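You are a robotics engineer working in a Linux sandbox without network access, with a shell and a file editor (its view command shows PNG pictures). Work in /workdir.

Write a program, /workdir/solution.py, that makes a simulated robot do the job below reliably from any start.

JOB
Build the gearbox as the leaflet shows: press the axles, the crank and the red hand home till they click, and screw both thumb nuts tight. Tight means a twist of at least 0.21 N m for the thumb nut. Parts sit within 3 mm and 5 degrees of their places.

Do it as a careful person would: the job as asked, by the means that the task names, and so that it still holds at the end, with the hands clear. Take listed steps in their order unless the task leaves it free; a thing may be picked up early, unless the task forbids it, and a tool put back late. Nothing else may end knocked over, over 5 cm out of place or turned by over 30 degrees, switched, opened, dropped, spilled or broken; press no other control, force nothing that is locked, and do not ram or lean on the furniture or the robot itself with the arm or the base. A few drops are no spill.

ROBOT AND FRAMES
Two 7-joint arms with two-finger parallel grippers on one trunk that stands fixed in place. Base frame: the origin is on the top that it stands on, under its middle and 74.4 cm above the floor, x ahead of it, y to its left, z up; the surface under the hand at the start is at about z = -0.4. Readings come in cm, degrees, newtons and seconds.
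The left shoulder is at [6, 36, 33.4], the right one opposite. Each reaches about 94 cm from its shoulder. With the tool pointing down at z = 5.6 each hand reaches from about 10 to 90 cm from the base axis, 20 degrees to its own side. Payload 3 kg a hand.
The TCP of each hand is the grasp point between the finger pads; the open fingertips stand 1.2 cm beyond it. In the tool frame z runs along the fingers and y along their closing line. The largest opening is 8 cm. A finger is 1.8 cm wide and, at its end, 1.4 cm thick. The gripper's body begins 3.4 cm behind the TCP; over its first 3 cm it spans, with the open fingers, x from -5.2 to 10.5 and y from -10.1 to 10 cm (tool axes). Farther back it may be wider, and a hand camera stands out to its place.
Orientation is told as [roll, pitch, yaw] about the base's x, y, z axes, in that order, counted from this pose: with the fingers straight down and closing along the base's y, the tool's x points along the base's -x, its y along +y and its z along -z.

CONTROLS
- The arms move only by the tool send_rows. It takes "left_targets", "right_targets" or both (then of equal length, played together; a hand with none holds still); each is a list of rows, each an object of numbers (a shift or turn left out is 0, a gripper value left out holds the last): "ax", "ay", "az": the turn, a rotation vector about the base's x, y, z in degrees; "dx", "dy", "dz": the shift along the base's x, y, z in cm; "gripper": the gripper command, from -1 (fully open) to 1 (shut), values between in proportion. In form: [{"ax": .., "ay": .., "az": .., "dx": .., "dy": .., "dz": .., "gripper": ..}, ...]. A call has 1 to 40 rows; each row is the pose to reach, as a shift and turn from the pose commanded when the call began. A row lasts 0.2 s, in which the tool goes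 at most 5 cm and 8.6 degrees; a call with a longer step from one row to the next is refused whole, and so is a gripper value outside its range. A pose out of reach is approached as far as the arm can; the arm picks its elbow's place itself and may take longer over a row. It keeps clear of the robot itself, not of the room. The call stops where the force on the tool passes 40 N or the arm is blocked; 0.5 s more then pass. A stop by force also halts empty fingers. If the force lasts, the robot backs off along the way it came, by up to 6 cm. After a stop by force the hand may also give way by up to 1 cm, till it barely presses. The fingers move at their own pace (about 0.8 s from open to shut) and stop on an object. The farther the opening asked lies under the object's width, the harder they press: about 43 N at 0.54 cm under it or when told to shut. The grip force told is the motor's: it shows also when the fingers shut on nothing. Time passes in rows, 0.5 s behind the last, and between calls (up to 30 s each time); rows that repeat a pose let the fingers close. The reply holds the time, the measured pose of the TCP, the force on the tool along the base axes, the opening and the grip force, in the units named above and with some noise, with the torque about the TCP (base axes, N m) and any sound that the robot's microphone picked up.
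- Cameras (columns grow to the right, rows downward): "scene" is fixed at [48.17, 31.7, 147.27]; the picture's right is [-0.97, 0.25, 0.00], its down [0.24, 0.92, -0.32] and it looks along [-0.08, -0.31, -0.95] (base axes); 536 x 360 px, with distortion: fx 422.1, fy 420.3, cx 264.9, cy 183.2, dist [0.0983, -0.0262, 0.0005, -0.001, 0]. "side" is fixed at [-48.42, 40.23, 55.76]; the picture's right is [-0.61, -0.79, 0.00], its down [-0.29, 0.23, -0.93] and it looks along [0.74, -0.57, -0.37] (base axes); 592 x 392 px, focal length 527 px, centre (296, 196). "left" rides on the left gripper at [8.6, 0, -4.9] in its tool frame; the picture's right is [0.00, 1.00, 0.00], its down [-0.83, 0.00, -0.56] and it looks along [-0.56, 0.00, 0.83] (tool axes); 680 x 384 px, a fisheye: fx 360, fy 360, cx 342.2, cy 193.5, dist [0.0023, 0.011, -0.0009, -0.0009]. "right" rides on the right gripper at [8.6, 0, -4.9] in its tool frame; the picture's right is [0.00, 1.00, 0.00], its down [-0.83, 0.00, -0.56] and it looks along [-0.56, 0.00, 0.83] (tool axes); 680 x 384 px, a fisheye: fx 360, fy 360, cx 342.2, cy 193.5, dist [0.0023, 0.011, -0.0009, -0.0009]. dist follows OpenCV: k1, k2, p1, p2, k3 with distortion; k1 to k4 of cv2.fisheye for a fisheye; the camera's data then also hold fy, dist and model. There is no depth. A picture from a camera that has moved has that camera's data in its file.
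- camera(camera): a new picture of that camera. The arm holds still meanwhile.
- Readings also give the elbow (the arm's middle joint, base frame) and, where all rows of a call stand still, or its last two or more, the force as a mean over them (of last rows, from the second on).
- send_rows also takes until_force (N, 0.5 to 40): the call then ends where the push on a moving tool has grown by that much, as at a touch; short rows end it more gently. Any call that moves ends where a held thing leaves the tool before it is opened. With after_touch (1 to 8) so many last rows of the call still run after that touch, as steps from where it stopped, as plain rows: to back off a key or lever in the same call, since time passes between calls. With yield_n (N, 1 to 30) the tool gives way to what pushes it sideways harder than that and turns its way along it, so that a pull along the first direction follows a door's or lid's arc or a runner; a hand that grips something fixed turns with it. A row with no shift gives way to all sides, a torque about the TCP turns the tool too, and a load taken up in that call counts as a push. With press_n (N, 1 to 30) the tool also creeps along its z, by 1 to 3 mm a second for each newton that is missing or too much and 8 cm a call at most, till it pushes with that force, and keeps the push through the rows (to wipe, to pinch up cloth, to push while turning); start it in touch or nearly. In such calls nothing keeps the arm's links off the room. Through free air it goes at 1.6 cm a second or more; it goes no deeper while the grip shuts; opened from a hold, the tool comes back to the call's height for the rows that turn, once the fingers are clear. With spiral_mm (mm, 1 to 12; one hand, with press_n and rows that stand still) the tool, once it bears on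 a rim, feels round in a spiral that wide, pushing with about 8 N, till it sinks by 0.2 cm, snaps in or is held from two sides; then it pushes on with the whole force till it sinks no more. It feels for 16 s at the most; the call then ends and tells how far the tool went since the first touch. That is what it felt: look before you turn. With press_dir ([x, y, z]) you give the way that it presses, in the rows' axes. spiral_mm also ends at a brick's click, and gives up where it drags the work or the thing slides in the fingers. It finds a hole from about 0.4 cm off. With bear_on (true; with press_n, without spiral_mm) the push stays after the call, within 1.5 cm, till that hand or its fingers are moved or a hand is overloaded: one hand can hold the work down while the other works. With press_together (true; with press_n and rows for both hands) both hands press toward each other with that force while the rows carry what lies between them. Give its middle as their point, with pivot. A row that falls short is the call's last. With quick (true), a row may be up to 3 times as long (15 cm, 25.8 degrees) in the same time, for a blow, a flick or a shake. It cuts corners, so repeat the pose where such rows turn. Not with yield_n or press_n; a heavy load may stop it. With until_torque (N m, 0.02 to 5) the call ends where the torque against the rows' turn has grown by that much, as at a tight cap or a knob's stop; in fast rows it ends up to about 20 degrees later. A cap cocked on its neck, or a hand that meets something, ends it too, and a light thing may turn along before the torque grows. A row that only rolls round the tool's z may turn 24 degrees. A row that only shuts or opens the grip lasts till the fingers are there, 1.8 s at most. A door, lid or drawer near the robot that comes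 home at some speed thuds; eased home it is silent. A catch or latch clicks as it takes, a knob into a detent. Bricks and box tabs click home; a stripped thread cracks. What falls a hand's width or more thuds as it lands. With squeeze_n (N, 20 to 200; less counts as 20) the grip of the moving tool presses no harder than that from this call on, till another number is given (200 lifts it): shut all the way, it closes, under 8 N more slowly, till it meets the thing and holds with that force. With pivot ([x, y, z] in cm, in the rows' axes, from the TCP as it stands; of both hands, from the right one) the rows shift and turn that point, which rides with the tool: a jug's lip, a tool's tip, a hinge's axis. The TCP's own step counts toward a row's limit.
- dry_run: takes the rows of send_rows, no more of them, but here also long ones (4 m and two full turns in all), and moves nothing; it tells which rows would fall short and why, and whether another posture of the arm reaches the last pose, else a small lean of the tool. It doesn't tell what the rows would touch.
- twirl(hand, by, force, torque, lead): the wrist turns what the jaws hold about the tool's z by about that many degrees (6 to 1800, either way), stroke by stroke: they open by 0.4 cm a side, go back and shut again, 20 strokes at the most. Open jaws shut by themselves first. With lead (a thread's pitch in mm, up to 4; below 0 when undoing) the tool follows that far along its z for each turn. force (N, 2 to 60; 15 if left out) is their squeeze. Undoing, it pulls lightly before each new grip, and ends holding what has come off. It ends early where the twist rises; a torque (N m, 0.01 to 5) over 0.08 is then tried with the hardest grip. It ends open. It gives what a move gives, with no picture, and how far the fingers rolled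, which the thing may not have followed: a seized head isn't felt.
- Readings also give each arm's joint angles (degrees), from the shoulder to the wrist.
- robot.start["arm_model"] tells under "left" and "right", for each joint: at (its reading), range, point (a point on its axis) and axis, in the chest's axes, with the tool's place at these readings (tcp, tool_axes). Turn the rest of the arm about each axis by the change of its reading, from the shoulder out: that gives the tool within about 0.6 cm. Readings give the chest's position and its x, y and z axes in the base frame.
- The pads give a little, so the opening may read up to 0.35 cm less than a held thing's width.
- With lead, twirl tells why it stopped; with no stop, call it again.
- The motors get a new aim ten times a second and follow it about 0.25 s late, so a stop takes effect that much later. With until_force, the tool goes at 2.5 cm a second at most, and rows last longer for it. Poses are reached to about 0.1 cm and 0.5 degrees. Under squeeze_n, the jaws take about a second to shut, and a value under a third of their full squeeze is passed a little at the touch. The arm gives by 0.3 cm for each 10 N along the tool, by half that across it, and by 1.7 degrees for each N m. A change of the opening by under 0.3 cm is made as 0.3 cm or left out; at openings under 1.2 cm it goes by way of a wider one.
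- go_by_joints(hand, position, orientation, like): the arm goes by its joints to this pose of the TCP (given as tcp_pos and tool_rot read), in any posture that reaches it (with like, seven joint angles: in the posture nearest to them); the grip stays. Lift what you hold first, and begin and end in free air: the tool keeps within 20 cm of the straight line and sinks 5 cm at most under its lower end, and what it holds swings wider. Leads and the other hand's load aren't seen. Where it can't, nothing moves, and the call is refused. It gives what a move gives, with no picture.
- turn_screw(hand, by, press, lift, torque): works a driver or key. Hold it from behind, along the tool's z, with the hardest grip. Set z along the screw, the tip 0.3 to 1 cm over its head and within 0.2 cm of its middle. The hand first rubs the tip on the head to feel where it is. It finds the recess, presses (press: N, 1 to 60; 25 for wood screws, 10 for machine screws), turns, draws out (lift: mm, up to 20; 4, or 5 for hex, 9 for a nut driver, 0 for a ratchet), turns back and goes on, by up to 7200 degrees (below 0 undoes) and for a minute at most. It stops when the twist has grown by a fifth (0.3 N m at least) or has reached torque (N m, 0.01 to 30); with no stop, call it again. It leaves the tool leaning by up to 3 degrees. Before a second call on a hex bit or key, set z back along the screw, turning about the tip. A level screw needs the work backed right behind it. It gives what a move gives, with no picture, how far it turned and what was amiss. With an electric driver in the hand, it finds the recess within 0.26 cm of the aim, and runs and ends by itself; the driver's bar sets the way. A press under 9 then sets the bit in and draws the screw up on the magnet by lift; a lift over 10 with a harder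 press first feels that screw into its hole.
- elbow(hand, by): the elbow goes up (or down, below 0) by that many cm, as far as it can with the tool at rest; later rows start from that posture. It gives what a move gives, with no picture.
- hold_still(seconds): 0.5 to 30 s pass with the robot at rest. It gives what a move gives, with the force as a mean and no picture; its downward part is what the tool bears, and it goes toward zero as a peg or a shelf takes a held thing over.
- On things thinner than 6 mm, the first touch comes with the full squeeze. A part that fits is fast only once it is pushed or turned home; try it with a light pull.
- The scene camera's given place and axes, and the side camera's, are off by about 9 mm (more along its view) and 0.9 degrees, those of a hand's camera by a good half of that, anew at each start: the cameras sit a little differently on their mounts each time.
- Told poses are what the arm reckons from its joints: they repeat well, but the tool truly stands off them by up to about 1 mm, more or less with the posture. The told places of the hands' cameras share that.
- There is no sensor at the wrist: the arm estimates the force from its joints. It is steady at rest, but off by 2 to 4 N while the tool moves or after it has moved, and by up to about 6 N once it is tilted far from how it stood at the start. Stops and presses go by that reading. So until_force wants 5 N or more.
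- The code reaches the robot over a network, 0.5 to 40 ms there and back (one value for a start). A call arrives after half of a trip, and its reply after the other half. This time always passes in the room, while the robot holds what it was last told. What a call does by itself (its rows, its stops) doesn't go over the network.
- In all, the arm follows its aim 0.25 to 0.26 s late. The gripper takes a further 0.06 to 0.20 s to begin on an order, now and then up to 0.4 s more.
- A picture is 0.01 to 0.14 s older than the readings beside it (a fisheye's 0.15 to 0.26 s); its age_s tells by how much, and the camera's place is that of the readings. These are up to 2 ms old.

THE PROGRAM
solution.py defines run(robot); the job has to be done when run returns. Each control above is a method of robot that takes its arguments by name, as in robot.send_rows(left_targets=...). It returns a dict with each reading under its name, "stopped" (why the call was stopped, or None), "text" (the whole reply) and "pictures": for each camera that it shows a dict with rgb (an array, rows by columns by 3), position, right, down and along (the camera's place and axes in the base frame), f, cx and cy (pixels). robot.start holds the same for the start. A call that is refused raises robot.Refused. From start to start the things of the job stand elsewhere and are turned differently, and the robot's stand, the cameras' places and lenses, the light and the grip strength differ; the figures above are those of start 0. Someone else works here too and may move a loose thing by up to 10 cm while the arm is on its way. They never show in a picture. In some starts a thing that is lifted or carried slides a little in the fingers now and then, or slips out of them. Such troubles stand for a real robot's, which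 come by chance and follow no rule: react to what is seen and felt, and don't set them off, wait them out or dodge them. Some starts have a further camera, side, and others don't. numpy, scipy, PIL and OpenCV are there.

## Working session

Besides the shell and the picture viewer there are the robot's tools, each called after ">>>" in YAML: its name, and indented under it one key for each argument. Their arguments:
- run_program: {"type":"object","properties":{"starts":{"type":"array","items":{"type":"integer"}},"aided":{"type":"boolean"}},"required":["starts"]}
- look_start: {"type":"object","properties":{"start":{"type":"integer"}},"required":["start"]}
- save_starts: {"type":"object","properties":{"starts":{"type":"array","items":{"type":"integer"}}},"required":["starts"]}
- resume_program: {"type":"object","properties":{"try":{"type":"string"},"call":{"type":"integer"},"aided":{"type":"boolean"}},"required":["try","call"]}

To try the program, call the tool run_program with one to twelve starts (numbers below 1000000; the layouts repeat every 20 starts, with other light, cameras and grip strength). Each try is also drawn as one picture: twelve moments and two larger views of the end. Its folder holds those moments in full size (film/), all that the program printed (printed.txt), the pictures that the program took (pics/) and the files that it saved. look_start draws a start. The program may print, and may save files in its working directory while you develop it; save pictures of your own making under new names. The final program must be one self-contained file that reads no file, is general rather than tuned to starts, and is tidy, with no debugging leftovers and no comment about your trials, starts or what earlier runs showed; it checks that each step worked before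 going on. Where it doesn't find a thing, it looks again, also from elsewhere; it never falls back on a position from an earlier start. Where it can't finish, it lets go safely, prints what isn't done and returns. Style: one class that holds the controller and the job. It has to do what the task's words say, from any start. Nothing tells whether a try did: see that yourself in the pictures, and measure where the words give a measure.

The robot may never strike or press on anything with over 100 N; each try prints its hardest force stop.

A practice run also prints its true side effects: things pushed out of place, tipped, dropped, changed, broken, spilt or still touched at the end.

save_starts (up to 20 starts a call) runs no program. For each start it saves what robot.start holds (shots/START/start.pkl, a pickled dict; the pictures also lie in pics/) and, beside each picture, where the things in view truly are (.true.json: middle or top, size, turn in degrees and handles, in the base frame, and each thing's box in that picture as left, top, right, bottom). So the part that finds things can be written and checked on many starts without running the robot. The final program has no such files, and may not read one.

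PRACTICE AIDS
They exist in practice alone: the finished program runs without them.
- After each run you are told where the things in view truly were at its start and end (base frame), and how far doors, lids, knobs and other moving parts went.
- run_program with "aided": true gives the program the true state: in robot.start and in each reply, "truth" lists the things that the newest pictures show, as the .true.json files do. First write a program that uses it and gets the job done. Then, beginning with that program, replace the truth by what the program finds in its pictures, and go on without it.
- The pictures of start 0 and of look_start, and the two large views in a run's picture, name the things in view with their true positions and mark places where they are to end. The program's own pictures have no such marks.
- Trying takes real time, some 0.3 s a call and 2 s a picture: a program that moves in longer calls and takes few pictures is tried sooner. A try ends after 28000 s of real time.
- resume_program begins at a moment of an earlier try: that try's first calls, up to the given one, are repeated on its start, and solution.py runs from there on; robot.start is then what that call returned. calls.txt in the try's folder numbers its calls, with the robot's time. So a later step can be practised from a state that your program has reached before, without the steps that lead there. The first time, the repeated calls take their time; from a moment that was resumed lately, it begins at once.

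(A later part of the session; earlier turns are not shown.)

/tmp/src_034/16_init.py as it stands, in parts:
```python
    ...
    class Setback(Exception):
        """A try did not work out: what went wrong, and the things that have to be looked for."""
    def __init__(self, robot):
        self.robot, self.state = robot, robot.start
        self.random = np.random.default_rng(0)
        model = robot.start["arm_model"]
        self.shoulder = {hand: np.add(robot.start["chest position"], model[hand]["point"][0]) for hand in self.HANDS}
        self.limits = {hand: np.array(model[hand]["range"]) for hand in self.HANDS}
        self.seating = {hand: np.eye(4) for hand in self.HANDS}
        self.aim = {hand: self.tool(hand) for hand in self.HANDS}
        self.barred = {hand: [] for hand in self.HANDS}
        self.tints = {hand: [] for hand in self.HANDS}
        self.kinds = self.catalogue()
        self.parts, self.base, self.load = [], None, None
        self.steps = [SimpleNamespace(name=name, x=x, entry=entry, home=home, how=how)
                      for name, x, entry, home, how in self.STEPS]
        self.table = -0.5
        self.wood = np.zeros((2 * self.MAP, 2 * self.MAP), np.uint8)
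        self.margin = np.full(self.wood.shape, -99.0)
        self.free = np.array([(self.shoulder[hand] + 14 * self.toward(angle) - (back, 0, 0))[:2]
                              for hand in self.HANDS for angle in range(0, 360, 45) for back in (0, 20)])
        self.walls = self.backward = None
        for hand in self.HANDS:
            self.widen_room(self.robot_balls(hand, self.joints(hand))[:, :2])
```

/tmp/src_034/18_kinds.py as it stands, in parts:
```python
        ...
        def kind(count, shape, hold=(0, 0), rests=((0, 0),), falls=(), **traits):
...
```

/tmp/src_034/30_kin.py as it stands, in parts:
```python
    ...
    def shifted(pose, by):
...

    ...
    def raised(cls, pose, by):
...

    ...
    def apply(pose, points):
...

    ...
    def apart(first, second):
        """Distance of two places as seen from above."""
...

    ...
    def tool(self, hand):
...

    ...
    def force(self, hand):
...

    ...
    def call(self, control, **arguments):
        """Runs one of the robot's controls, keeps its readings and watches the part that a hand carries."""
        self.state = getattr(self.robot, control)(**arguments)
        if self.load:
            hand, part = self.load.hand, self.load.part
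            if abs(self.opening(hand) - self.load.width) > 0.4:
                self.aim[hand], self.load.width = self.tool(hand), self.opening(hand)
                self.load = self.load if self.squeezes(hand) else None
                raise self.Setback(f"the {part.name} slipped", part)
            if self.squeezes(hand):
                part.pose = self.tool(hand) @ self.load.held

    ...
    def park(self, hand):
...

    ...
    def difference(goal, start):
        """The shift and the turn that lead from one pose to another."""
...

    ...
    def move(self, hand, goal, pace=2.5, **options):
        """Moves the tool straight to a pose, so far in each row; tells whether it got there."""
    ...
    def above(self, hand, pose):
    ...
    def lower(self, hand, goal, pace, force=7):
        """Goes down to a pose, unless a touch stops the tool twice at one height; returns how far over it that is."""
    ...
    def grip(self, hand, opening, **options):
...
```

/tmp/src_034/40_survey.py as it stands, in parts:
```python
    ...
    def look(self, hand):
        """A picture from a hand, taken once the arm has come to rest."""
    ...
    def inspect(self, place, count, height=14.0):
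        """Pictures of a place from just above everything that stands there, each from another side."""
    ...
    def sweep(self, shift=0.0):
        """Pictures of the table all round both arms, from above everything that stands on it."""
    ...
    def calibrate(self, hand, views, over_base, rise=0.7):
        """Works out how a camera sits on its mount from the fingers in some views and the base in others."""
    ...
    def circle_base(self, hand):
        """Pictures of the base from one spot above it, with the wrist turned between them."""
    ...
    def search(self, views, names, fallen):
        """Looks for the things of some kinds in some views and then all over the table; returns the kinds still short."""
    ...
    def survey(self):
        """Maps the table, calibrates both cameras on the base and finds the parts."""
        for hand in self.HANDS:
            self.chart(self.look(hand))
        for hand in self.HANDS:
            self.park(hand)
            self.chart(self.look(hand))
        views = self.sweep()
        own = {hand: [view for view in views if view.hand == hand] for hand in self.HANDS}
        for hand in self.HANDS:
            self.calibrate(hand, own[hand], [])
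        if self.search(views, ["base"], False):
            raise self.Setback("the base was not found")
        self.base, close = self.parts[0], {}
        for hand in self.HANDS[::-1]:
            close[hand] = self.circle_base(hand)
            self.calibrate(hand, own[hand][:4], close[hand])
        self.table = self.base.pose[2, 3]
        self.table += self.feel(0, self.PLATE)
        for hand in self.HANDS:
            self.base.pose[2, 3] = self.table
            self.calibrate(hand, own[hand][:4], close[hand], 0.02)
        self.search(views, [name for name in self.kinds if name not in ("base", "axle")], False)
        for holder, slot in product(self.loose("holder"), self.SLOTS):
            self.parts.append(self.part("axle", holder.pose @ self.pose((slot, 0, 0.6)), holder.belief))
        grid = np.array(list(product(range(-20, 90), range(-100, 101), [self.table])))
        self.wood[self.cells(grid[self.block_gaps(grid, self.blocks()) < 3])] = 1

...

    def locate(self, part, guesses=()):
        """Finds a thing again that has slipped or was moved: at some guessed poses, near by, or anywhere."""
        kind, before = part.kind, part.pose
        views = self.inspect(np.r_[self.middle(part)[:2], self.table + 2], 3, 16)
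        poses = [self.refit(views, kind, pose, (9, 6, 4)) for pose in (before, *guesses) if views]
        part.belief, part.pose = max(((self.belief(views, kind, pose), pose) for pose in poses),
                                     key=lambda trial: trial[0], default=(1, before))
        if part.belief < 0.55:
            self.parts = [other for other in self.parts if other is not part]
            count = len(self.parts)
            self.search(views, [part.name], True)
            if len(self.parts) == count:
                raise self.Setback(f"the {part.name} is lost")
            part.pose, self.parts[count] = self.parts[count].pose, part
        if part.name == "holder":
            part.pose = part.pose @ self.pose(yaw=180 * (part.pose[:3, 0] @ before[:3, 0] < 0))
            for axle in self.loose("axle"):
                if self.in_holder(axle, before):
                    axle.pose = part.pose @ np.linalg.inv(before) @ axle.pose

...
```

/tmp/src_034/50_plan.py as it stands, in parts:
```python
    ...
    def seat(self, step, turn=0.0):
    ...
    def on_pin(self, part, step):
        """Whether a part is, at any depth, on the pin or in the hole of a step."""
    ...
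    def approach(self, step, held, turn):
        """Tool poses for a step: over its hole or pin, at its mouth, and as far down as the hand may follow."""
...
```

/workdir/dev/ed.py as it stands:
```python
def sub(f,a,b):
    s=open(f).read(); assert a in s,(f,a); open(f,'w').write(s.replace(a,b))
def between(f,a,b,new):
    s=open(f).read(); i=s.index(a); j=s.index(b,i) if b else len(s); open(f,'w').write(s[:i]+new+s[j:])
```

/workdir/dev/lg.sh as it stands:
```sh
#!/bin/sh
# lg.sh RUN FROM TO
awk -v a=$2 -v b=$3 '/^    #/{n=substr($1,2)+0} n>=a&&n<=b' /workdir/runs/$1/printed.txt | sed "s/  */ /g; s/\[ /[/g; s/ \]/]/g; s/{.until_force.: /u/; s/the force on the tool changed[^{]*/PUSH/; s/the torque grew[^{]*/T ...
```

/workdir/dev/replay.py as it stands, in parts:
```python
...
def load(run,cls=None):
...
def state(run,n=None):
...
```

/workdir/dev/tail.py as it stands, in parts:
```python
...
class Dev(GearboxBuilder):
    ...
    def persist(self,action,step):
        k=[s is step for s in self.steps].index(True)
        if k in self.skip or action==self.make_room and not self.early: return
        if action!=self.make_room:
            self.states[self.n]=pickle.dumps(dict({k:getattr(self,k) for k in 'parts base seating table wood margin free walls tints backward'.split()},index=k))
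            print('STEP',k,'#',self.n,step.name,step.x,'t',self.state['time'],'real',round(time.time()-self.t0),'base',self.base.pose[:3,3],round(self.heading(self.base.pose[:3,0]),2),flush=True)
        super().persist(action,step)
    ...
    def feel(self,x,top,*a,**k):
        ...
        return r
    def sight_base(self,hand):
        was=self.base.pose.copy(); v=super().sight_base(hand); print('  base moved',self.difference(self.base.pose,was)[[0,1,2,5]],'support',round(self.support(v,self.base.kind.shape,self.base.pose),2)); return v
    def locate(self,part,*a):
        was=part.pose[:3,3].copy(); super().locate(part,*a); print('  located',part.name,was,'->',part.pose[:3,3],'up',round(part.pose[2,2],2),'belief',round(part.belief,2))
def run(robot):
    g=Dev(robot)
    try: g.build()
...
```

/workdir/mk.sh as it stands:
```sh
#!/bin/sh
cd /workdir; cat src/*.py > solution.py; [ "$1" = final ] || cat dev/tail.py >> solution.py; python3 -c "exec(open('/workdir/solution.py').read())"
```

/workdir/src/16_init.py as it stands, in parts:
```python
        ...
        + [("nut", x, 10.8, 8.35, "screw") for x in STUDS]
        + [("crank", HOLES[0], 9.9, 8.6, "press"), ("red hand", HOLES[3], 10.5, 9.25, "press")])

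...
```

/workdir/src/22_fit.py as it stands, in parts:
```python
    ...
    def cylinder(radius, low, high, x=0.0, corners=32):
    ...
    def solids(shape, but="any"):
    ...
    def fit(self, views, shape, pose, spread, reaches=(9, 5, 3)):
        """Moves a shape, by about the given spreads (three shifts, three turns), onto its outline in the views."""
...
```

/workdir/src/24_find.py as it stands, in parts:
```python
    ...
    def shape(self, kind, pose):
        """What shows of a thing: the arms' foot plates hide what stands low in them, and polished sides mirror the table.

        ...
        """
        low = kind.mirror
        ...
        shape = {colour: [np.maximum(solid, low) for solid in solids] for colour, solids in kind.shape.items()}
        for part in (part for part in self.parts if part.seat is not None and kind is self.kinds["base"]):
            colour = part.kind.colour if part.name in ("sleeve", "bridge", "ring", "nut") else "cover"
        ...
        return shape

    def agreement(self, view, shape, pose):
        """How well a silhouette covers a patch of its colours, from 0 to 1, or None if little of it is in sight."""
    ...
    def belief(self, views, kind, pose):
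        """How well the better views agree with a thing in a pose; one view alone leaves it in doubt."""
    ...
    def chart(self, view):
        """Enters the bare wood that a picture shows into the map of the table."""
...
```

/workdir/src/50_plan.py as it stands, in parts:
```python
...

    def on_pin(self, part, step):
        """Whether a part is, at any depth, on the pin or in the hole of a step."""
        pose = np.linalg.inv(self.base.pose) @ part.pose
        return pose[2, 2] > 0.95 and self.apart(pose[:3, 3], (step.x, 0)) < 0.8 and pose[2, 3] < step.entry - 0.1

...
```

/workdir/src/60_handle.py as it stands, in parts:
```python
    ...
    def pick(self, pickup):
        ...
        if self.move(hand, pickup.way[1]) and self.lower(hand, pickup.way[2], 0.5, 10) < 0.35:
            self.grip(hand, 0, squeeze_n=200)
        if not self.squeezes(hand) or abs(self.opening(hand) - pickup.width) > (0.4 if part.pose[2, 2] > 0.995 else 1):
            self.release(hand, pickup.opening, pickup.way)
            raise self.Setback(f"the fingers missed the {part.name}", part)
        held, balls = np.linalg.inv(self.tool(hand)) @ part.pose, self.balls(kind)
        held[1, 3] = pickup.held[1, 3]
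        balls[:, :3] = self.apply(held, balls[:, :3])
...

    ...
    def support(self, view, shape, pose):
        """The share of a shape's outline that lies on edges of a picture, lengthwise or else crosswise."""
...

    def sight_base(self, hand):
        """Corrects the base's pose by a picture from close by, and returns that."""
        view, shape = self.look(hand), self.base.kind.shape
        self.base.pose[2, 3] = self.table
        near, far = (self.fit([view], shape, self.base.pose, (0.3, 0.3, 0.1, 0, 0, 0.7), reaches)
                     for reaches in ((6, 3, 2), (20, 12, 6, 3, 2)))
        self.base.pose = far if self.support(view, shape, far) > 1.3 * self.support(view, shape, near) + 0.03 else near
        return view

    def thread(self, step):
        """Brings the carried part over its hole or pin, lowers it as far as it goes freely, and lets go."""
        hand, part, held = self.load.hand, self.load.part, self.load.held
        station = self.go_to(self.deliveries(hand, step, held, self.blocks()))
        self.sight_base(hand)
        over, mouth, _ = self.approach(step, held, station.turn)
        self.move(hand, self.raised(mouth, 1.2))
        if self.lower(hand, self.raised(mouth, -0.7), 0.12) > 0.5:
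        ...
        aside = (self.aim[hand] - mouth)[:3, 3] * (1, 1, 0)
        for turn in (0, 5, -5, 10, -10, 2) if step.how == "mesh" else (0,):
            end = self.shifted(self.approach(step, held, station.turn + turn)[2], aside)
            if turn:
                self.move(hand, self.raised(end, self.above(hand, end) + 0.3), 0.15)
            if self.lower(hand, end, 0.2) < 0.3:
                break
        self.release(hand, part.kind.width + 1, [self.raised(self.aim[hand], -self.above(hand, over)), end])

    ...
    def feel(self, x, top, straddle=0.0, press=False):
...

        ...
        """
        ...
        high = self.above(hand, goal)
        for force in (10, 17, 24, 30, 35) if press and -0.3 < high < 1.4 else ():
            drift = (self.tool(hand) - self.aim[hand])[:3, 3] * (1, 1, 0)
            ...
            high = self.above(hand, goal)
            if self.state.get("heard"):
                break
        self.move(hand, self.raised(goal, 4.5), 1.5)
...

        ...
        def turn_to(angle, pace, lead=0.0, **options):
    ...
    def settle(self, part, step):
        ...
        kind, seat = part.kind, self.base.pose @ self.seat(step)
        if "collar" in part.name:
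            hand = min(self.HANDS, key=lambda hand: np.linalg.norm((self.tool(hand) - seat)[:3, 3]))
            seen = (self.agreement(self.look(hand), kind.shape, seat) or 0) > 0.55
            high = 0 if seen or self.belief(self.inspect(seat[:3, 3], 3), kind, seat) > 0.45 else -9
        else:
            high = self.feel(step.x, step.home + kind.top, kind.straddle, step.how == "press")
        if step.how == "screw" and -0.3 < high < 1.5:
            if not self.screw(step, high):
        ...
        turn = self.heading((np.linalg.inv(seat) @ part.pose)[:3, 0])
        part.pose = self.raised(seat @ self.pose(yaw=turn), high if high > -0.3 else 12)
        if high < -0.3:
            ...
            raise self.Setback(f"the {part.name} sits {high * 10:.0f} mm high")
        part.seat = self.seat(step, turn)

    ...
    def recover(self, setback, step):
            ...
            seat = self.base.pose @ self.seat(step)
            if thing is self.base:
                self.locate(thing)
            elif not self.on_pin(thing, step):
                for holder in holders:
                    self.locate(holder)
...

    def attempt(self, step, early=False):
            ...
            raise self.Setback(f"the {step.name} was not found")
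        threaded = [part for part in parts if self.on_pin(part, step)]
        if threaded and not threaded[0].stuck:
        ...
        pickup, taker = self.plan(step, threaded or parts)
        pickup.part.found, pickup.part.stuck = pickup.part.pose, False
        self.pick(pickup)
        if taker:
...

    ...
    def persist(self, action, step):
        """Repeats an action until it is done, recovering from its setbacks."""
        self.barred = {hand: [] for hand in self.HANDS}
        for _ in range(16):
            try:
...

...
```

View /workdir/v/a.png

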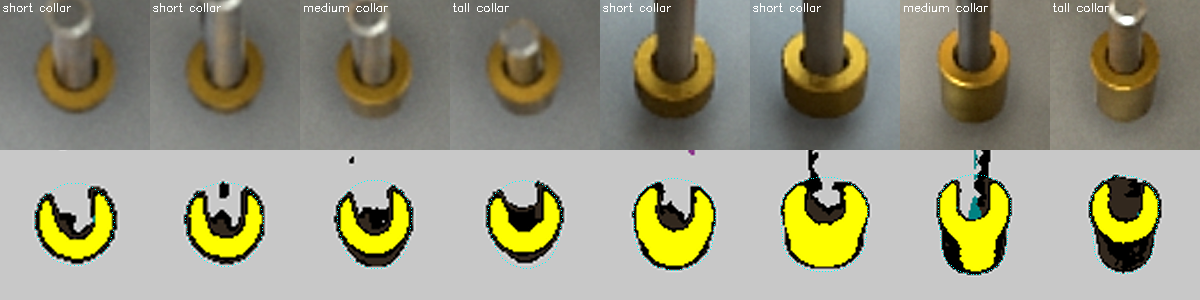

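```bash
cd /workdir && python3 - <<'EOF'
import sys,re; sys.path.insert(0,'dev')
from ed import *
H='src/60_handle.py'
between(H,'    def sight_base(','    def thread(','''    def sight_base(self, hand):
        """Corrects the base's pose by a picture from close by."""
        view, shape = self.look(hand), self.shape(self.base.kind, self.base.pose)
        if self.load:
            carried = np.linalg.inv(self.base.pose) @ self.load.part.pose
            shape["cover"] = shape.get("cover", []) + [self.apply(carried, solid)
                                                       for solid in self.solids(self.load.part.kind.shape)]
        self.base.pose[2, 3] = self.table
        pose = self.fit([view], shape, self.base.pose, (0.3, 0.3, 0.1, 0, 0, 0.7), (6, 3, 2))
        if self.support(view, shape, pose) > 0.45:
            self.base.pose = self.raised(pose, self.table - pose[2, 3])
        elif not self.base_confirmed:
            raise self.Setback("the base is not where it was", self.base)

''')
sub(H,'''        self.sight_base(hand)
        self.base.pose[2, 3] = self.table
''','''        self.sight_base(hand)
''')
sub(H,'''        for turn in (0, 5, -5, 10, -10, 2) if step.how == "mesh" else (0,):
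            end = self.shifted(self.approach(step, held, station.turn + turn)[2], aside)
            if turn:
                self.move(hand, self.raised(end, self.above(hand, end) + 0.3), 0.15)
            if self.lower(hand, end, 0.2) < 0.3:
''','''        for turn in (0, 7, -7, 3, -3, 11, -11, 15, -15) if step.how == "mesh" else (0,):
            end = self.shifted(self.approach(step, held, station.turn + turn)[2], aside)
            if turn:
                self.move(hand, self.raised(self.aim[hand], 0.7))
                self.move(hand, self.raised(end, self.above(hand, end)))
            if self.lower(hand, end, 0.2) < 0.6:
''')
sub(H,'''            if self.state.get("heard"):
                break''','''            if self.clicked:
                break''')
sub(H,'(10, 17, 24, 30, 35)','(10, 17, 24, 30, 36)')
sub(H,'''            self.grip(hand, 0, squeeze_n=200)
            high -= self.PITCH * turn_to(first + 16, 1.5, until_torque=self.TIGHT)
            resisted = resisted + 1 if "torque" in (self.state["stopped"] or "") else 0
            if not resisted:
                high -= self.PITCH * turn_to(last, 8, self.PITCH, squeeze_n=20, until_torque=1.5 * self.TIGHT)
''','''            self.grip(hand, 0, squeeze_n=30)
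            high -= self.PITCH * turn_to(first + 16, 1.5, until_torque=self.TIGHT)
            resisted = resisted + 1 if "torque" in (self.state["stopped"] or "") else 0
            high -= self.PITCH * turn_to(first + 24 if resisted else last, 8, self.PITCH, squeeze_n=20,
                                         until_torque=1.5 * self.TIGHT)
''')
between(H,'        if "collar" in part.name:','        else:\n            high = self.feel','''        if "collar" in part.name:
            hand = min(self.HANDS, key=lambda hand: np.linalg.norm((self.tool(hand) - seat)[:3, 3]))
            seen = (self.agreement(self.look(hand), self.shape(kind, seat), seat) or 0) > 0.4
            high = 0 if seen or self.belief(self.inspect(seat[:3, 3], 3), kind, seat) > 0.35 else -9
''')
between(H,'        part.pose = self.raised(seat @ self.pose(yaw=turn), high if','        part.seat = self.seat(step, turn)','''        tolerance = 0.1 if step.how == "press" and not self.clicked else 0.3
        part.pose = self.raised(seat @ self.pose(yaw=turn), high if high > -tolerance else 12)
        if high < -tolerance:
            raise self.Setback(f"the {part.name} is not at its place", part)
        part.stuck = high > tolerance
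        if part.stuck:
            raise self.Setback(f"the {part.name} sits {high * 10:.0f} mm high")
''')
sub(H,'''        pickup.part.found, pickup.part.stuck = pickup.part.pose, False
''','''        pickup.part.found, pickup.part.stuck, self.clicked = pickup.part.pose, False, False
''')
sub(H,'''            if thing is self.base:
                self.locate(thing)
''','''            if thing is self.base:
                self.locate(thing)
                self.base_confirmed = self.apart(seat[:3, 3], (self.base.pose @ self.seat(step))[:3, 3]) < 0.3
''')
sub(H,'''        self.barred = {hand: [] for hand in self.HANDS}
''','''        self.barred, self.base_confirmed = {hand: [] for hand in self.HANDS}, False
''')
sub('src/16_init.py','''        self.parts, self.base, self.load = [], None, None
''','''        self.parts, self.base, self.load = [], None, None
        self.clicked = self.base_confirmed = False
''')
sub('src/30_kin.py','''        self.state = getattr(self.robot, control)(**arguments)
''','''        self.state = getattr(self.robot, control)(**arguments)
        self.clicked |= bool(re.search("snap|click", str(self.state.get("heard"))))
''')
sub('src/30_kin.py','keeps its readings and watches the part that a hand carries','keeps its readings, listens for a click and watches a carried part')
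sub('src/50_plan.py','''    def on_pin(self, part, step):
        """Whether a part is, at any depth, on the pin or in the hole of a step."""
        pose = np.linalg.inv(self.base.pose) @ part.pose
''','''    def on_pin(self, pose, step):
        """Whether a part in some pose is, at any depth, on the pin or in the hole of a step."""
        pose = np.linalg.inv(self.base.pose) @ pose
''')
sub('src/50_plan.py','self.on_pin(part, step)','self.on_pin(part.pose, step)')
sub(H,'self.on_pin(part, step)','self.on_pin(part.pose, step)')
sub(H,'self.on_pin(thing, step)','self.on_pin(thing.pose, step)')
sub('src/24_find.py','''        for part in (part for part in self.parts if part.seat''','''        if kind.colour == "brass" and any(self.on_pin(pose, step) for step in self.steps):
            shape["cover"] = [self.cylinder(0.5, kind.top, kind.top + 5)]
        for part in (part for part in self.parts if part.seat''')
EOF
sed -n '/def survey/,/def loose/p' src/40_survey.py | head -5
```

```text
    def survey(self):
        """Maps the table, calibrates both cameras on the base and finds the parts."""
        for hand in self.HANDS:
            self.chart(self.look(hand))
        for hand in self.HANDS:
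```

```bash
cd /workdir && python3 - <<'EOF'
import sys,re; sys.path.insert(0,'dev')
from ed import *
S='src/40_survey.py'
between(S,'    def survey(self):','        self.search(views, [name for name in self.kinds if name not in','''    def gauge(self, fingers):
        """Calibrates both cameras on the base, whose height is felt, and on some views of the fingers."""
        close = {}
        for hand in self.HANDS[::-1]:
            close[hand], before = self.circle_base(hand), (self.seating[hand], self.base.pose)
            self.calibrate(hand, fingers[hand], close[hand])
            if not self.base_confirmed and any(self.support(view, self.base.kind.shape, self.base.pose) < 0.3
                                               for view in close[hand]):
                self.seating[hand], self.base.pose = before
                raise self.Setback("the base is not where it was", self.base)
        self.table = self.base.pose[2, 3]
        self.table += self.feel(0, self.PLATE)
        for hand in self.HANDS:
            self.base.pose[2, 3] = self.table
            self.calibrate(hand, fingers[hand], close[hand], 0.02)
        return True

    def survey(self):
        """Maps the table, calibrates the cameras and finds the parts."""
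        for hand in self.HANDS:
            self.chart(self.look(hand))
        for hand in self.HANDS:
            self.park(hand)
            self.chart(self.look(hand))
        views = self.sweep()
        own = {hand: [view for view in views if view.hand == hand] for hand in self.HANDS}
        for hand in self.HANDS:
            self.calibrate(hand, own[hand], [])
        if self.search(views, ["base"], False):
            raise self.Setback("the base was not found")
        self.base = self.parts[0]
        self.persist(lambda _: self.gauge({hand: own[hand][:4] for hand in self.HANDS}), self.steps[0])
''')
sub('src/15_things.py','("crank", HOLES[0], 9.9, 8.6, "press"), ("red hand", HOLES[3], 10.5, 9.25, "press")','("crank", HOLES[0], 9.9, 8.87, "press"), ("red hand", HOLES[3], 10.5, 9.52, "press")')
T='dev/tail.py'
between(T,'    def sight_base(','    def locate(','''    def sight_base(self,hand):
        was=self.base.pose.copy(); super().sight_base(hand); d=self.difference(self.base.pose,was)[[0,1,5]]
        if np.abs(d[:2]).max()>.15: print('  base moved',d)
    def support(self,*a):
        r=super().support(*a); print('  support' if r<.55 else '    #%d support'%self.n,round(r,2)); return r
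''')
sub(T,"if action!=self.make_room:","if action==self.attempt:")
EOF
cat > dev/fresh.py <<'EOF'
self.skip=set(range(20))-{0,3,4,7,8,11,18,19}
h='left' if self.tool('left')[2,3]<self.tool('right')[2,3] else 'right'
self.feel(0,2.0); h='left' if self.tool('left')[2,3]<self.tool('right')[2,3] else 'right'
G=self.raised(self.aim[h],-4.5); self.move(h,G,.4)
for d in (.3,.6,.8,.9,1,1.1,1.2,1.3,1.4): self.move(h,self.raised(G,-d),.1); print('  PRESS',d,self.force(h),self.state['stopped'])
self.move(h,self.raised(G,4.5))
EOF
./mk.sh
```

```text
Traceback (most recent call last):
  File "<stdin>", line 37, in <module>
  File "/workdir/dev/ed.py", line 2, in sub
    s=open(f).read(); assert a in s,(f,a); open(f,'w').write(s.replace(a,b))
                             ^^^^^^
AssertionError: ('src/15_things.py', '("crank", HOLES[0], 9.9, 8.6, "press"), ("red hand", HOLES[3], 10.5, 9.25, "press")')
```

>>> run_program:
  starts: [4,16,10]
  aided: true

```text
start 4: the program ran to its end; ended at 106 s after 83 calls; force stops 0; side effects: none; picture: runs/035_start4/film.png
truly, at the start (base frame, cm): gearbox base middle [29.8, 17.0, 4.4], turned 77.0 degrees; short brass collar middle [20.5, -31.4, -0.5], turned -161.0 degrees; short brass collar middle [48.2, -7.8, -0.5], turned -118.0 degrees; medium brass collar middle [33.2, -29.4, 0.1], turned 142.0 degrees; tall brass collar middle [32.5, -7.6, 0.6], turned -2.0 degrees; input pinion middle [50.5, 16.6, 2.5], turned 115.0 degrees; double gear middle [22.4, -8.2, 1.2], turned 47.0 degrees; double gear middle [28.0, 48.8, 0.6], turned 65.0 degrees; output gear middle [11.7, -23.5, 1.7], turned -120.0 degrees; pillar sleeve middle [54.3, 55.3, 1.7], turned -96.0 degrees; pillar sleeve middle [36.9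, -16.3, 1.7], turned -117.0 degrees; wooden bridge middle [42.1, 13.3, -0.5], turned -96.0 degrees; scale ring middle [44.7, -22.2, -0.5], turned -10.0 degrees; steel axle middle [40.1, 49.7, 3.4], turned 168.0 degrees; steel axle middle [39.3, 45.8, 3.4], turned 168.0 degrees; steel axle middle [38.5, 41.8, 3.4], turned 168.0 degrees
truly, at the end (base frame, cm): gearbox base middle [29.8, 17.0, 4.4], turned 77.0 degrees; short brass collar middle [20.5, -31.4, -0.5], turned -161.0 degrees; short brass collar middle [48.2, -7.8, -0.5], turned -118.0 degrees; medium brass collar middle [33.2, -29.4, 0.1], turned 142.0 degrees; tall brass collar middle [32.5, -7.6, 0.6], turned -2.0 degrees; input pinion middle [50.5, 16.6, 2.5], turned 115.0 degrees; double gear middle [22.4, -8.2, 1.2], turned 47.0 degrees; double gear middle [28.0, 48.8, 0.6], turned 65.0 degrees; output gear middle [11.7, -23.5, 1.7], turned -120.0 degrees; pillar sleeve middle [54.3, 55.3, 1.7], turned -96.0 degrees; pillar sleeve middle [36.9, -16.3, 1.7], turned -117.0 degrees; wooden bridge middle [42.1, 13.3, -0.5], turned -96.0 degrees; scale ring middle [44.7, -22.2, -0.5], turned -10.0 degrees; steel axle middle [40.1, 49.7, 3.4], turned 168.0 degrees; steel axle middle [39.3, 45.8, 3.4], turned 168.0 degrees; steel axle middle [38.5, 41.8, 3.4], turned 168.0 degrees

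start 16: the program ran to its end; ended at 113 s after 89 calls; force stops 0; side effects: none; picture: runs/035_start16/film.png
truly, at the start (base frame, cm): gearbox base middle [29.3, 1.0, 4.6], turned -94.0 degrees; short brass collar middle [12.2, -18.6, -0.3], turned -27.0 degrees; short brass collar middle [15.9, -3.3, -0.3], turned -143.0 degrees; medium brass collar middle [14.4, -28.5, 0.2], turned -51.0 degrees; tall brass collar middle [21.2, -1.0, 0.8], turned -160.0 degrees; input pinion middle [45.7, -7.9, 2.6], turned 31.0 degrees; double gear middle [3.7, -20.4, 1.3], turned 85.0 degrees; double gear middle [53.9, 43.1, 0.8], turned 19.0 degrees; output gear middle [54.0, -21.9, 1.8], turned -151.0 degrees; pillar sleeve middle [52.2, 13.3, 1.8], turned 143.0 degrees; pillar sleeve middle [14.7, 5.3, 1.8], turned -95.0 degrees; wooden bridge middle [38.7, 3.5, -0.3], turned -93.0 degrees; scale ring middle [41.5, -25.0, -0.4], turned 72.0 degrees; steel axle middle [24.6, 38.2, 3.5], turned -171.0 degrees; steel axle middle [25.2, 34.2, 3.5], turned -171.0 degrees; steel axle middle [25.9, 30.3, 3.5], turned -171.0 degrees
truly, at the end (base frame, cm): gearbox base middle [29.3, 1.0, 4.6], turned -94.0 degrees; short brass collar middle [12.2, -18.6, -0.3], turned -27.0 degrees; short brass collar middle [15.9, -3.3, -0.3], turned -143.0 degrees; medium brass collar middle [14.4, -28.5, 0.2], turned -51.0 degrees; tall brass collar middle [21.2, -1.0, 0.8], turned -160.0 degrees; input pinion middle [45.7, -7.9, 2.6], turned 31.0 degrees; double gear middle [3.7, -20.4, 1.3], turned 85.0 degrees; double gear middle [53.9, 43.1, 0.8], turned 19.0 degrees; output gear middle [54.0, -21.9, 1.8], turned -151.0 degrees; pillar sleeve middle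 [52.2, 13.3, 1.8], turned 143.0 degrees; pillar sleeve middle [14.7, 5.3, 1.8], turned -95.0 degrees; wooden bridge middle [38.7, 3.5, -0.3], turned -93.0 degrees; scale ring middle [41.5, -25.0, -0.4], turned 72.0 degrees; steel axle middle [24.6, 38.2, 3.5], turned -171.0 degrees; steel axle middle [25.2, 34.2, 3.5], turned -171.0 degrees; steel axle middle [25.9, 30.3, 3.5], turned -171.0 degrees

start 10: the program ran to its end; ended at 107 s after 84 calls; force stops 0; side effects: none; picture: runs/035_start10/film.png
truly, at the start (base frame, cm): gearbox base middle [31.2, 8.5, 4.6], turned -80.0 degrees; short brass collar middle [32.6, -13.4, -0.3], turned -131.0 degrees; short brass collar middle [17.5, 20.5, -0.3], turned 146.0 degrees; medium brass collar middle [58.5, -25.0, 0.3], turned 107.0 degrees; tall brass collar middle [20.3, 2.8, 0.8], turned 133.0 degrees; input pinion middle [45.9, 26.4, 2.7], turned -102.0 degrees; double gear middle [9.4, 8.7, 1.4], turned -10.0 degrees; double gear middle [42.6, 39.4, 0.8], turned -84.0 degrees; output gear middle [40.4, -36.9, 1.9], turned -12.0 degrees; pillar sleeve middle [53.1, 19.2, 1.9], turned -18.0 degrees; pillar sleeve middle [48.3, -6.8, 1.9], turned 48.0 degrees; wooden bridge middle [41.5, 9.7, -0.3], turned -85.0 degrees; scale ring middle [47.4, -15.6, -0.3], turned -177.0 degrees; steel axle middle [26.3, 47.2, 3.6], turned -161.0 degrees; steel axle middle [27.6, 43.4, 3.6], turned -161.0 degrees; steel axle middle [29.0, 39.6, 3.6], turned -161.0 degrees
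truly, at the end (base frame, cm): gearbox base middle [31.2, 8.5, 4.6], turned -80.0 degrees; short brass collar middle [32.6, -13.4, -0.3], turned -131.0 degrees; short brass collar middle [17.5, 20.5, -0.3], turned 146.0 degrees; medium brass collar middle [58.5, -25.0, 0.3], turned 107.0 degrees; tall brass collar middle [20.3, 2.8, 0.8], turned 133.0 degrees; input pinion middle [45.9, 26.4, 2.7], turned -102.0 degrees; double gear middle [9.4, 8.7, 1.4], turned -10.0 degrees; double gear middle [42.6, 39.4, 0.8], turned -84.0 degrees; output gear middle [40.4, -36.9, 1.9], turned -12.0 degrees; pillar sleeve middle [53.1, 19.2, 1.9], turned -18.0 degrees; pillar sleeve middle [48.3, -6.8, 1.9], turned 48.0 degrees; wooden bridge middle [41.5, 9.7, -0.3], turned -85.0 degrees; scale ring middle [47.4, -15.6, -0.3], turned -177.0 degrees; steel axle middle [26.3, 47.2, 3.6], turned -161.0 degrees; steel axle middle [27.6, 43.4, 3.6], turned -161.0 degrees; steel axle middle [29.0, 39.6, 3.6], turned -161.0 degrees
```

```bash
cd /workdir && tail -8 runs/035_start4/printed.txt | cut -c1-150 | head -6; python3 - <<'EOF'
import sys,re; sys.path.insert(0,'dev')
from ed import *
sub('src/16_init.py','("crank", HOLES[0], 9.9, 8.6, "press"), ("red hand", HOLES[3], 10.5, 9.25, "press")','("crank", HOLES[0], 9.9, 8.87, "press"), ("red hand", HOLES[3], 10.5, 9.52, "press")')
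T='dev/tail.py'
between(T,'    def sight_base(','    def locate(','''    def sight_base(self,hand):
        was=self.base.pose.copy(); super().sight_base(hand); d=self.difference(self.base.pose,was)[[0,1,5]]
        if np.abs(d[:2]).max()>.15: print('  base moved',d)
    def support(self,*a):
        r=super().support(*a); print('  support' if r<.55 else '    #%d support'%self.n,round(r,2)); return r
''')
sub(T,"if action!=self.make_room:","if action==self.attempt:")
EOF
./mk.sh
```

```text
                                   ~~~~~~~~~~~^^^^^^
  File "solution.py", line 224, in camera
    return view.told @ self.seating[view.hand]
           ^^^^^^^^^
AttributeError: 'NoneType' object has no attribute 'told'
```

>>> run_program:
  starts: [4,16,10]
  aided: true

```text
start 4: the program ran to its end; ended at 660 s after 422 calls; force stops 3, the hardest at 70 N; side effects: none; picture: runs/036_start4/film.png
truly, at the start (base frame, cm): gearbox base middle [29.8, 17.0, 4.4], turned 77.0 degrees; short brass collar middle [20.5, -31.4, -0.5], turned -161.0 degrees; short brass collar middle [48.2, -7.8, -0.5], turned -118.0 degrees; medium brass collar middle [33.2, -29.4, 0.1], turned 142.0 degrees; tall brass collar middle [32.5, -7.6, 0.6], turned -2.0 degrees; input pinion middle [50.5, 16.6, 2.5], turned 115.0 degrees; double gear middle [22.4, -8.2, 1.2], turned 47.0 degrees; double gear middle [28.0, 48.8, 0.6], turned 65.0 degrees; output gear middle [11.7, -23.5, 1.7], turned -120.0 degrees; pillar sleeve middle [54.3, 55.3, 1.7], turned -96.0 degrees; pillar sleeve middle [36.9, -16.3, 1.7], turned -117.0 degrees; wooden bridge middle [42.1, 13.3, -0.5], turned -96.0 degrees; scale ring middle [44.7, -22.2, -0.5], turned -10.0 degrees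; steel axle middle [40.1, 49.7, 3.4], turned 168.0 degrees; steel axle middle [39.3, 45.8, 3.4], turned 168.0 degrees; steel axle middle [38.5, 41.8, 3.4], turned 168.0 degrees
truly, at the end (base frame, cm): gearbox base middle [29.8, 17.0, 4.4], turned 77.0 degrees; short brass collar middle [20.5, -31.4, -0.5], turned -161.0 degrees; short brass collar middle [27.9, 9.0, 1.5], turned -87.0 degrees; medium brass collar middle [33.2, -29.4, 0.1], turned 142.0 degrees; tall brass collar middle [31.6, 24.9, 2.6], turned -1.0 degrees; input pinion middle [27.9, 9.0, 5.5], turned 87.0 degrees; double gear middle [22.4, -8.2, 1.2], turned 47.0 degrees; double gear middle [28.0, 48.8, 0.6], turned 65.0 degrees; output gear middle [31.6, 24.9, 6.9], turned -163.0 degrees; pillar sleeve middle [54.3, 55.3, 1.7], turned -96.0 degrees; pillar sleeve middle [36.9, -16.3, 1.7], turned -117.0 degrees; wooden bridge middle [42.1, 13.3, -0.5], turned -96.0 degrees; scale ring middle [44.7, -22.2, -0.5], turned -10.0 degrees; steel axle middle [31.6, 24.9, 3.6], turned 131.0 degrees; steel axle middle [39.3, 45.8, 3.4], turned 168.0 degrees; steel axle middle [38.5, 41.8, 3.4], turned 168.0 degrees

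start 16: the program ran to its end; ended at 543 s after 374 calls; force stops 0; side effects: none; picture: runs/036_start16/film.png
truly, at the start (base frame, cm): gearbox base middle [29.3, 1.0, 4.6], turned -94.0 degrees; short brass collar middle [12.2, -18.6, -0.3], turned -27.0 degrees; short brass collar middle [15.9, -3.3, -0.3], turned -143.0 degrees; medium brass collar middle [14.4, -28.5, 0.2], turned -51.0 degrees; tall brass collar middle [21.2, -1.0, 0.8], turned -160.0 degrees; input pinion middle [45.7, -7.9, 2.6], turned 31.0 degrees; double gear middle [3.7, -20.4, 1.3], turned 85.0 degrees; double gear middle [53.9, 43.1, 0.8], turned 19.0 degrees; output gear middle [54.0, -21.9, 1.8], turned -151.0 degrees; pillar sleeve middle [52.2, 13.3, 1.8], turned 143.0 degrees; pillar sleeve middle [14.7, 5.3, 1.8], turned -95.0 degrees; wooden bridge middle [38.7, 3.5, -0.3], turned -93.0 degrees; scale ring middle [41.5, -25.0, -0.4], turned 72.0 degrees; steel axle middle [24.6, 38.2, 3.5], turned -171.0 degrees; steel axle middle [25.2, 34.2, 3.5], turned -171.0 degrees; steel axle middle [25.9, 30.3, 3.5], turned -171.0 degrees
truly, at the end (base frame, cm): gearbox base middle [29.3, 1.0, 4.6], turned -94.0 degrees; short brass collar middle [12.2, -18.6, -0.3], turned -27.0 degrees; short brass collar middle [29.9, 9.1, 1.7], turned -114.0 degrees; medium brass collar middle [14.4, -28.5, 0.2], turned -51.0 degrees; tall brass collar middle [28.7, -7.2, 2.8], turned -142.0 degrees; input pinion middle [29.9, 9.1, 5.6], turned 36.0 degrees; double gear middle [3.7, -20.4, 1.3], turned 85.0 degrees; double gear middle [53.9, 43.1, 0.8], turned 19.0 degrees; output gear middle [28.7, -7.2, 7.0], turned -164.0 degrees; pillar sleeve middle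 [52.2, 13.3, 1.8], turned 143.0 degrees; pillar sleeve middle [14.7, 5.3, 1.8], turned -95.0 degrees; wooden bridge middle [38.7, 3.5, -0.3], turned -93.0 degrees; scale ring middle [41.5, -25.0, -0.4], turned 72.0 degrees; steel axle middle [24.6, 38.2, 3.5], turned -171.0 degrees; steel axle middle [25.2, 34.2, 3.5], turned -171.0 degrees; steel axle middle [28.7, -7.2, 3.8], turned -66.0 degrees

start 10: the program ran to its end; ended at 546 s after 359 calls; force stops 2, the hardest at 65 N; side effects: none; picture: runs/036_start10/film.png
truly, at the start (base frame, cm): gearbox base middle [31.2, 8.5, 4.6], turned -80.0 degrees; short brass collar middle [32.6, -13.4, -0.3], turned -131.0 degrees; short brass collar middle [17.5, 20.5, -0.3], turned 146.0 degrees; medium brass collar middle [58.5, -25.0, 0.3], turned 107.0 degrees; tall brass collar middle [20.3, 2.8, 0.8], turned 133.0 degrees; input pinion middle [45.9, 26.4, 2.7], turned -102.0 degrees; double gear middle [9.4, 8.7, 1.4], turned -10.0 degrees; double gear middle [42.6, 39.4, 0.8], turned -84.0 degrees; output gear middle [40.4, -36.9, 1.9], turned -12.0 degrees; pillar sleeve middle [53.1, 19.2, 1.9], turned -18.0 degrees; pillar sleeve middle [48.3, -6.8, 1.9], turned 48.0 degrees; wooden bridge middle [41.5, 9.7, -0.3], turned -85.0 degrees; scale ring middle [47.4, -15.6, -0.3], turned -177.0 degrees; steel axle middle [26.3, 47.2, 3.6], turned -161.0 degrees; steel axle middle [27.6, 43.4, 3.6], turned -161.0 degrees; steel axle middle [29.0, 39.6, 3.6], turned -161.0 degrees
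truly, at the end (base frame, cm): gearbox base middle [31.2, 8.5, 4.6], turned -80.0 degrees; short brass collar middle [17.5, 20.5, -0.3], turned 146.0 degrees; medium brass collar middle [58.5, -25.0, 0.3], turned 107.0 degrees; tall brass collar middle [32.7, 0.5, 2.8], turned 130.0 degrees; input pinion middle [29.9, 16.6, 5.7], turned -82.0 degrees; double gear middle [9.4, 8.7, 1.4], turned -10.0 degrees; double gear middle [42.6, 39.4, 0.8], turned -84.0 degrees; output gear middle [32.7, 0.6, 7.1], turned 90.0 degrees; pillar sleeve middle [53.1, 19.2, 1.9], turned -18.0 degrees; pillar sleeve middle [48.3, -6.8, 1.9], turned 48.0 degrees; wooden bridge middle [41.5, 9.7, -0.3], turned -85.0 degrees; scale ring middle [47.4, -15.6, -0.3], turned -177.0 degrees; steel axle middle [26.3, 47.2, 3.6], turned -161.0 degrees; steel axle middle [27.6, 43.4, 3.6], turned -161.0 degrees; steel axle middle [32.7, 0.5, 3.8], turned -79.0 degrees; steel axle middle [29.9, 16.6, 3.8], turned -64.0 degrees
```

```bash
cd /workdir && cat > dev/sum.sh <<'EOF'
#!/bin/sh
for r in "$@"; do echo; echo $r; grep -E "^[^ ]|^  [a-zA-Z]|heard|spiral|passe[sd]|blocked" runs/$r/printed.txt | grep -vE "^part|picked|^ *$|agree pick 0.[5-9]|agree settle 0.[5-9]" | sed -E "s/ t [0-9.]+ real.*//; s/cost .*//; s/#([0-9]+) .*heard.: /#\1 /; s/#([0-9]+) .*spiral.*touch.: /#\1 spiral /; s/  +/ /g; s/\[ /[/g; s/ \]/]/g; s/feel [-0-9.]+ [0-9.]+ ->/f/; s/\.([0-9])[0-9]([] ])/.\1\2/g; s/'//g" | cut -c1-190 | awk '/^STEP/{printf "\n"} {printf "%s;",$0}' ; done; echo
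EOF
sh dev/sum.sh 036_start4 036_start16 036_start10
```

```text
036_start4
 #85 l send {until_force: 7} [29.7 17.0 2.2] [0. 0.1 151.7] F [-2.5 2.2 -0.2] Tz 0.0 op 0.0 0.0 the force on the tool passed its limit at 40 N (the readings are from ; f 0.018; f 0.02; PRESS 0.3 [-4.1 1.9 12.4] None; PRESS 0.6 [-5.5 1.8 21.4] None; PRESS 0.8 [-7. 4.3 27.4] None; PRESS 0.9 [-8.6 2.6 32.1] None; PRESS 1 [-10.4 5.6 34.] None; PRESS 1.1 [-10.2 5.9 36.8] None; PRESS 1.2 [-5.5 1.2 34.2] None; #105 l send [29.8 16.9 2.3] [0. -0.2 151.7] F [-2.1 2.1 0.3] Tz -0.1 op 0.0 0.1 the force on the tool passed its limit at 70 N (the readings are from ; PRESS 1.3 [-2.1 2.1 0.3] stopped in row 2 (left hand): the force on the tool passed its limit at 70 N (the readings are from after the stop); the commanded pose is now the measured one; #106 l send [29.8 16.8 2.2] [0. -0.1 151.7] F [-2.1 1.6 2.1] Tz 0.0 op 0.0 0.0 the force on the tool passed its limit at 40 N (the readings are from ; PRESS 1.4 [-2.1 1.6 2.1] stopped in row 2 (left hand): the force on the tool passed its limit at 40 N (the readings are from after the stop); the commanded pose is now the measured one;table -0.96;
STEP 0 # 107 axle -8.175; pick axle left [37.7 37.9 -0.4] tilt 0 w 0.8 ; #138 snap}; f 0.1;
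STEP 3 # 139 axle 8.175; pick axle left [40.2 49.7 -0.4] tilt -20 w 0.8 ; #164 snap}; f 0.069;
STEP 4 # 168 short collar -8.175; pick short collar right [48.2 -7.8 -0.9] tilt 32 w 1.8 ;
STEP 7 # 191 tall collar 8.175; pick tall collar left [32.5 -7.5 -0.9] tilt 32 w 1.8 ; #212 spiral [0.17, 0.08, -6.2]};
STEP 8 # 217 pinion -8.175; pick pinion left [50.6 16.6 -0.9] tilt 0 w 1.8 ; f 0.07;
STEP 11 # 243 green gear 8.175; pick green gear right [11.8 -23.4 -0.9] tilt 50 w 1.8 ; #265 spiral [-0.5, 0.27, 0.0]};Setback: the green gear did not go on.; put down green gear [11.8 -23.4 -0.9] 1.0; located green gear [11.8 -23.4 -0.9] -> [11.5 -23.2 -0.9] up 1.0 belief 0.87; located base [29.8 16.9 -0.9] -> [29.8 16.9 -0.9] up 1.0 belief 0.99; pick green gear right [11.5 -23.2 -0.9] tilt 50 w 1.8 ; f 0.0;
STEP 18 # 322 crank -8.175; pick crank left [50. 37.2 0.1] tilt 0 w 5.1 ; put down crank [50. -4. 0.2] -0.0; pick crank left [50. -4. 0.2] tilt -20 w 5.1 ; put down crank [52. -6. -0.9] 1.0; pick crank left [52. -6. -0.9] tilt 0 w 2.2 ; #385 snap}; f 0.04;
STEP 19 # 386 red hand 8.175; pick red hand left [60.4 -5.8 -0.9] tilt 20 w 2.2 ; #406 spiral [-0.05, -0.05, -0.7]}; #420 snap}; f -0.001;The gearbox is built.;END;
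036_start16
 f 0.026; f -0.01; PRESS 0.3 [0.8 -5.1 10.9] None; PRESS 0.6 [-0.1 -6.4 19.2] None; PRESS 0.8 [-2.1 -7.5 23.9] None; PRESS 0.9 [-1.1 -5. 24.4] None; PRESS 1 [-1.5 -6.3 27.8] None; PRESS 1.1 [-4.6 -6.7 30.8] None; PRESS 1.2 [-4.7 -3.5 31.6] None; PRESS 1.3 [-6.7 -5.7 35.4] None; PRESS 1.4 [-6.7 -4.8 33.4] None;table -0.83;
STEP 0 # 135 axle -8.175; pick axle right [26.5 26.3 -0.3] tilt -20 w 0.8 ; #166 snap}; f 0.03;
STEP 3 # 167 axle 8.175; pick axle right [25.9 30.3 -0.3] tilt -20 w 0.8 ; #200 snap}; f 0.1;
STEP 4 # 201 short collar -8.175; pick short collar left [15.9 -3.2 -0.8] tilt 32 w 1.8 ;
STEP 7 # 223 tall collar 8.175; pick tall collar left [21.2 -1.0 -0.8] tilt 0 w 1.8 ;
STEP 8 # 243 pinion -8.175; pick pinion left [45.7 -7.9 -0.8] tilt 0 w 1.8 ; f 0.05;
STEP 11 # 269 green gear 8.175; pick green gear left [54.0 -21.9 -0.8] tilt 0 w 1.8 ; f 0.01;
STEP 18 # 296 crank -8.175; pick crank left [30.2 43.5 0.2] tilt -24 w 5.1 ; put down crank [40. 48. -0.8] 1.0; pick crank left [40. 48. -0.8] tilt 0 w 2.2 ; #341 snap}; f 0.04;
STEP 19 # 342 red hand 8.175; pick red hand left [49.9 6.9 -0.8] tilt 0 w 2.2 ; #371 snap}; f 0.01;The gearbox is built.;END;
036_start10
 f 0.064; #94 l send {until_force: 7} [31.2 8.5 2.5] [0. -0.1 129.9] F [0.3 1.8 -0.6] Tz 0.0 op 0.0 0.1 the force on the tool passed its limit at 40 N (the readings are from ; f -0.05; PRESS 0.3 [-1.6 1. 7.3] None; PRESS 0.6 [-3.6 2.5 16.4] None; PRESS 0.8 [-4.9 3.8 22.2] None; PRESS 0.9 [-5.3 4.6 25.2] None; PRESS 1 [-6.2 5.2 28.3] None; PRESS 1.1 [-6.9 5.6 31.2] None; PRESS 1.2 [-7.5 6.4 34.2] None; PRESS 1.3 [-8.1 7. 37.1] None; #107 l send [31.2 8.5 2.4] [0. 0. 130.4] F [-0.8 2.6 4.6] Tz 0.1 op 0.0 0.0 the force on the tool passed its limit at 65 N (the readings are from ; PRESS 1.4 [-0.8 2.6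 4.6] stopped in row 1 (left hand): the force on the tool passed its limit at 65 N (the readings are from after the stop); the commanded pose is now the measured one;table -0.7;
STEP 0 # 108 axle -8.175; pick axle right [30.3 35.9 -0.1] tilt 20 w 0.8 ; #140 snap}; f 0.0;
STEP 3 # 141 axle 8.175; pick axle right [29.0 39.7 -0.1] tilt 20 w 0.8 ; #172 snap}; f 0.01;
STEP 4 # 173 short collar -8.175; pick short collar left [32.6 -13.4 -0.7] tilt 32 w 1.8 ;
STEP 7 # 196 tall collar 8.175; pick tall collar right [20.4 2.7 -0.7] tilt 32 w 1.8 ;
STEP 8 # 219 pinion -8.175; pick pinion right [46.0 26.5 -0.7] tilt 0 w 1.8 ; f 0.03;
STEP 11 # 245 green gear 8.175; pick green gear right [40.4 -36.8 -0.7] tilt 0 w 1.8 ; f -0.05;
STEP 18 # 273 crank -8.175; pick crank left [41.1 56.0 0.3] tilt 32 w 5.1 ; put down crank [52. 2. -0.7] 1.0; pick crank right [52. 2. -0.7] tilt 0 w 2.2 ; #326 snap}; f -0.01;
STEP 19 # 327 red hand 8.175; pick red hand right [58.0 -12.4 -0.7] tilt 0 w 2.2 ; #356 snap}; f -0.05;The gearbox is built.;END;
```

```bash
cd /workdir && sh dev/lg.sh 036_start4 76 88 | grep -v supp; sh dev/lg.sh 036_start10 92 96; grep -B2 -m1 "PRESS 0.3" runs/036_start16/printed.txt | cut -c1-150; grep -h "passed its limit" runs/0[0-3]*/printed.txt | sed 's/.*passed its limit at//' | cut -c1-6 | sort | uniq -c; for r in 036_start4 036_start10 036_start16; do grep "op 0.0 " runs/$r/printed.txt | sed 's/.*op 0.0 //' | cut -d. -f1 | sort -n | uniq -c | tr '\n' ' '; echo; done; sed -n 85,86p runs/036_start4/calls.txt | cut -c1-400
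```

```text
 #76 look
 #77 l go_b [34.08 13.52 15.97] [0.1 0. 141.1] F [-1.7 0.6 -0.5] Tz -0.08 op 7.99 0.0 
 #79 look
 #80 l [34.08 13.52 15.96] [0.1 0. 141.2] F [-1.7 0.5 -0.4] Tz -0.09 op 0.0 28.4 
 #81 l go_b [29.81 16.98 6.73] [0.1 0.2 151.8] F [-3.1 1.9 0.] Tz -0.13 op 0.0 28.1 
 #83 look
 #84 l u7} [29.8 16.96 3.21] [0.1 0.1 151.7] F [-2.1 0.9 0.8] Tz -0.19 op 0.0 27.7 
 #85 l u7} [29.76 17.01 2.25] [0. 0.1 151.7] F [-2.5 2.2 -0.2] Tz 0.0 op 0.0 0.0 the force on the tool passed its limit at 40 N (the readings are from
 #86 l [29.83 16.85 2.45] [0. 0.2 151.7] F [-4.4 1.4 -1.4] Tz 0.08 op 0.0 0.1 
 #87 l u7} [29.8 16.87 2.24] [0. 0.1 151.7] F [-3.4 1.4 -0.3] Tz 0.05 op 0.0 0.1 PUSH
 #88 l [29.77 16.97 6.75] [0. -0.2 151.7] F [-3.3 0.6 -0.2] Tz -0.01 op 0.0 0.0 
 feel 0 2.0 -> 0.018
 #92 look
 #92 support 0.94
 #93 l u7} [31.28 8.53 3.44] [0. -0.2 129.9] F [0.1 2.4 3.1] Tz 0.04 op 0.0 24.9 
 #94 l u7} [31.24 8.58 2.5] [0. -0.1 129.9] F [0.3 1.8 -0.6] Tz 0.08 op 0.0 0.1 the force on the tool passed its limit at 40 N (the readings are from 
 #95 l [31.26 8.45 2.66] [0. -0.1 129.9] F [0.5 0.8 0.3] Tz 0.06 op 0.0 0.0 
 #96 l u7} [31.27 8.49 2.45] [0. -0.1 129.9] F [0.9 -0.3 0.3] Tz 0.05 op 0.0 0.0 PUSH
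    #125 r send  [29.35  0.93  2.36] [  0.1  -0.3 176.2] F [ 3.  -1.8  2.3] Tz -0.27 op 0.0 15.8  
    #126 r send  [29.35  0.94  2.34] [  0.   -0.1 176.2] F [ 0.8 -5.1 10.9] Tz -0.33 op 0.0 15.4  
  PRESS 0.3 [ 0.8 -5.1 10.9] None
      4  40 N 
      1  41 N 
      1  54 N 
      2  65 N 
      2  70 N 
     21 0       1 27       2 28       3 30      41 31      13 32       1 33 
     17 0       6 22       3 23      33 24      27 25 
      2 13      12 14      61 15      10 16 
85 110.6 s send_rows
86 111.3 s send_rows
```

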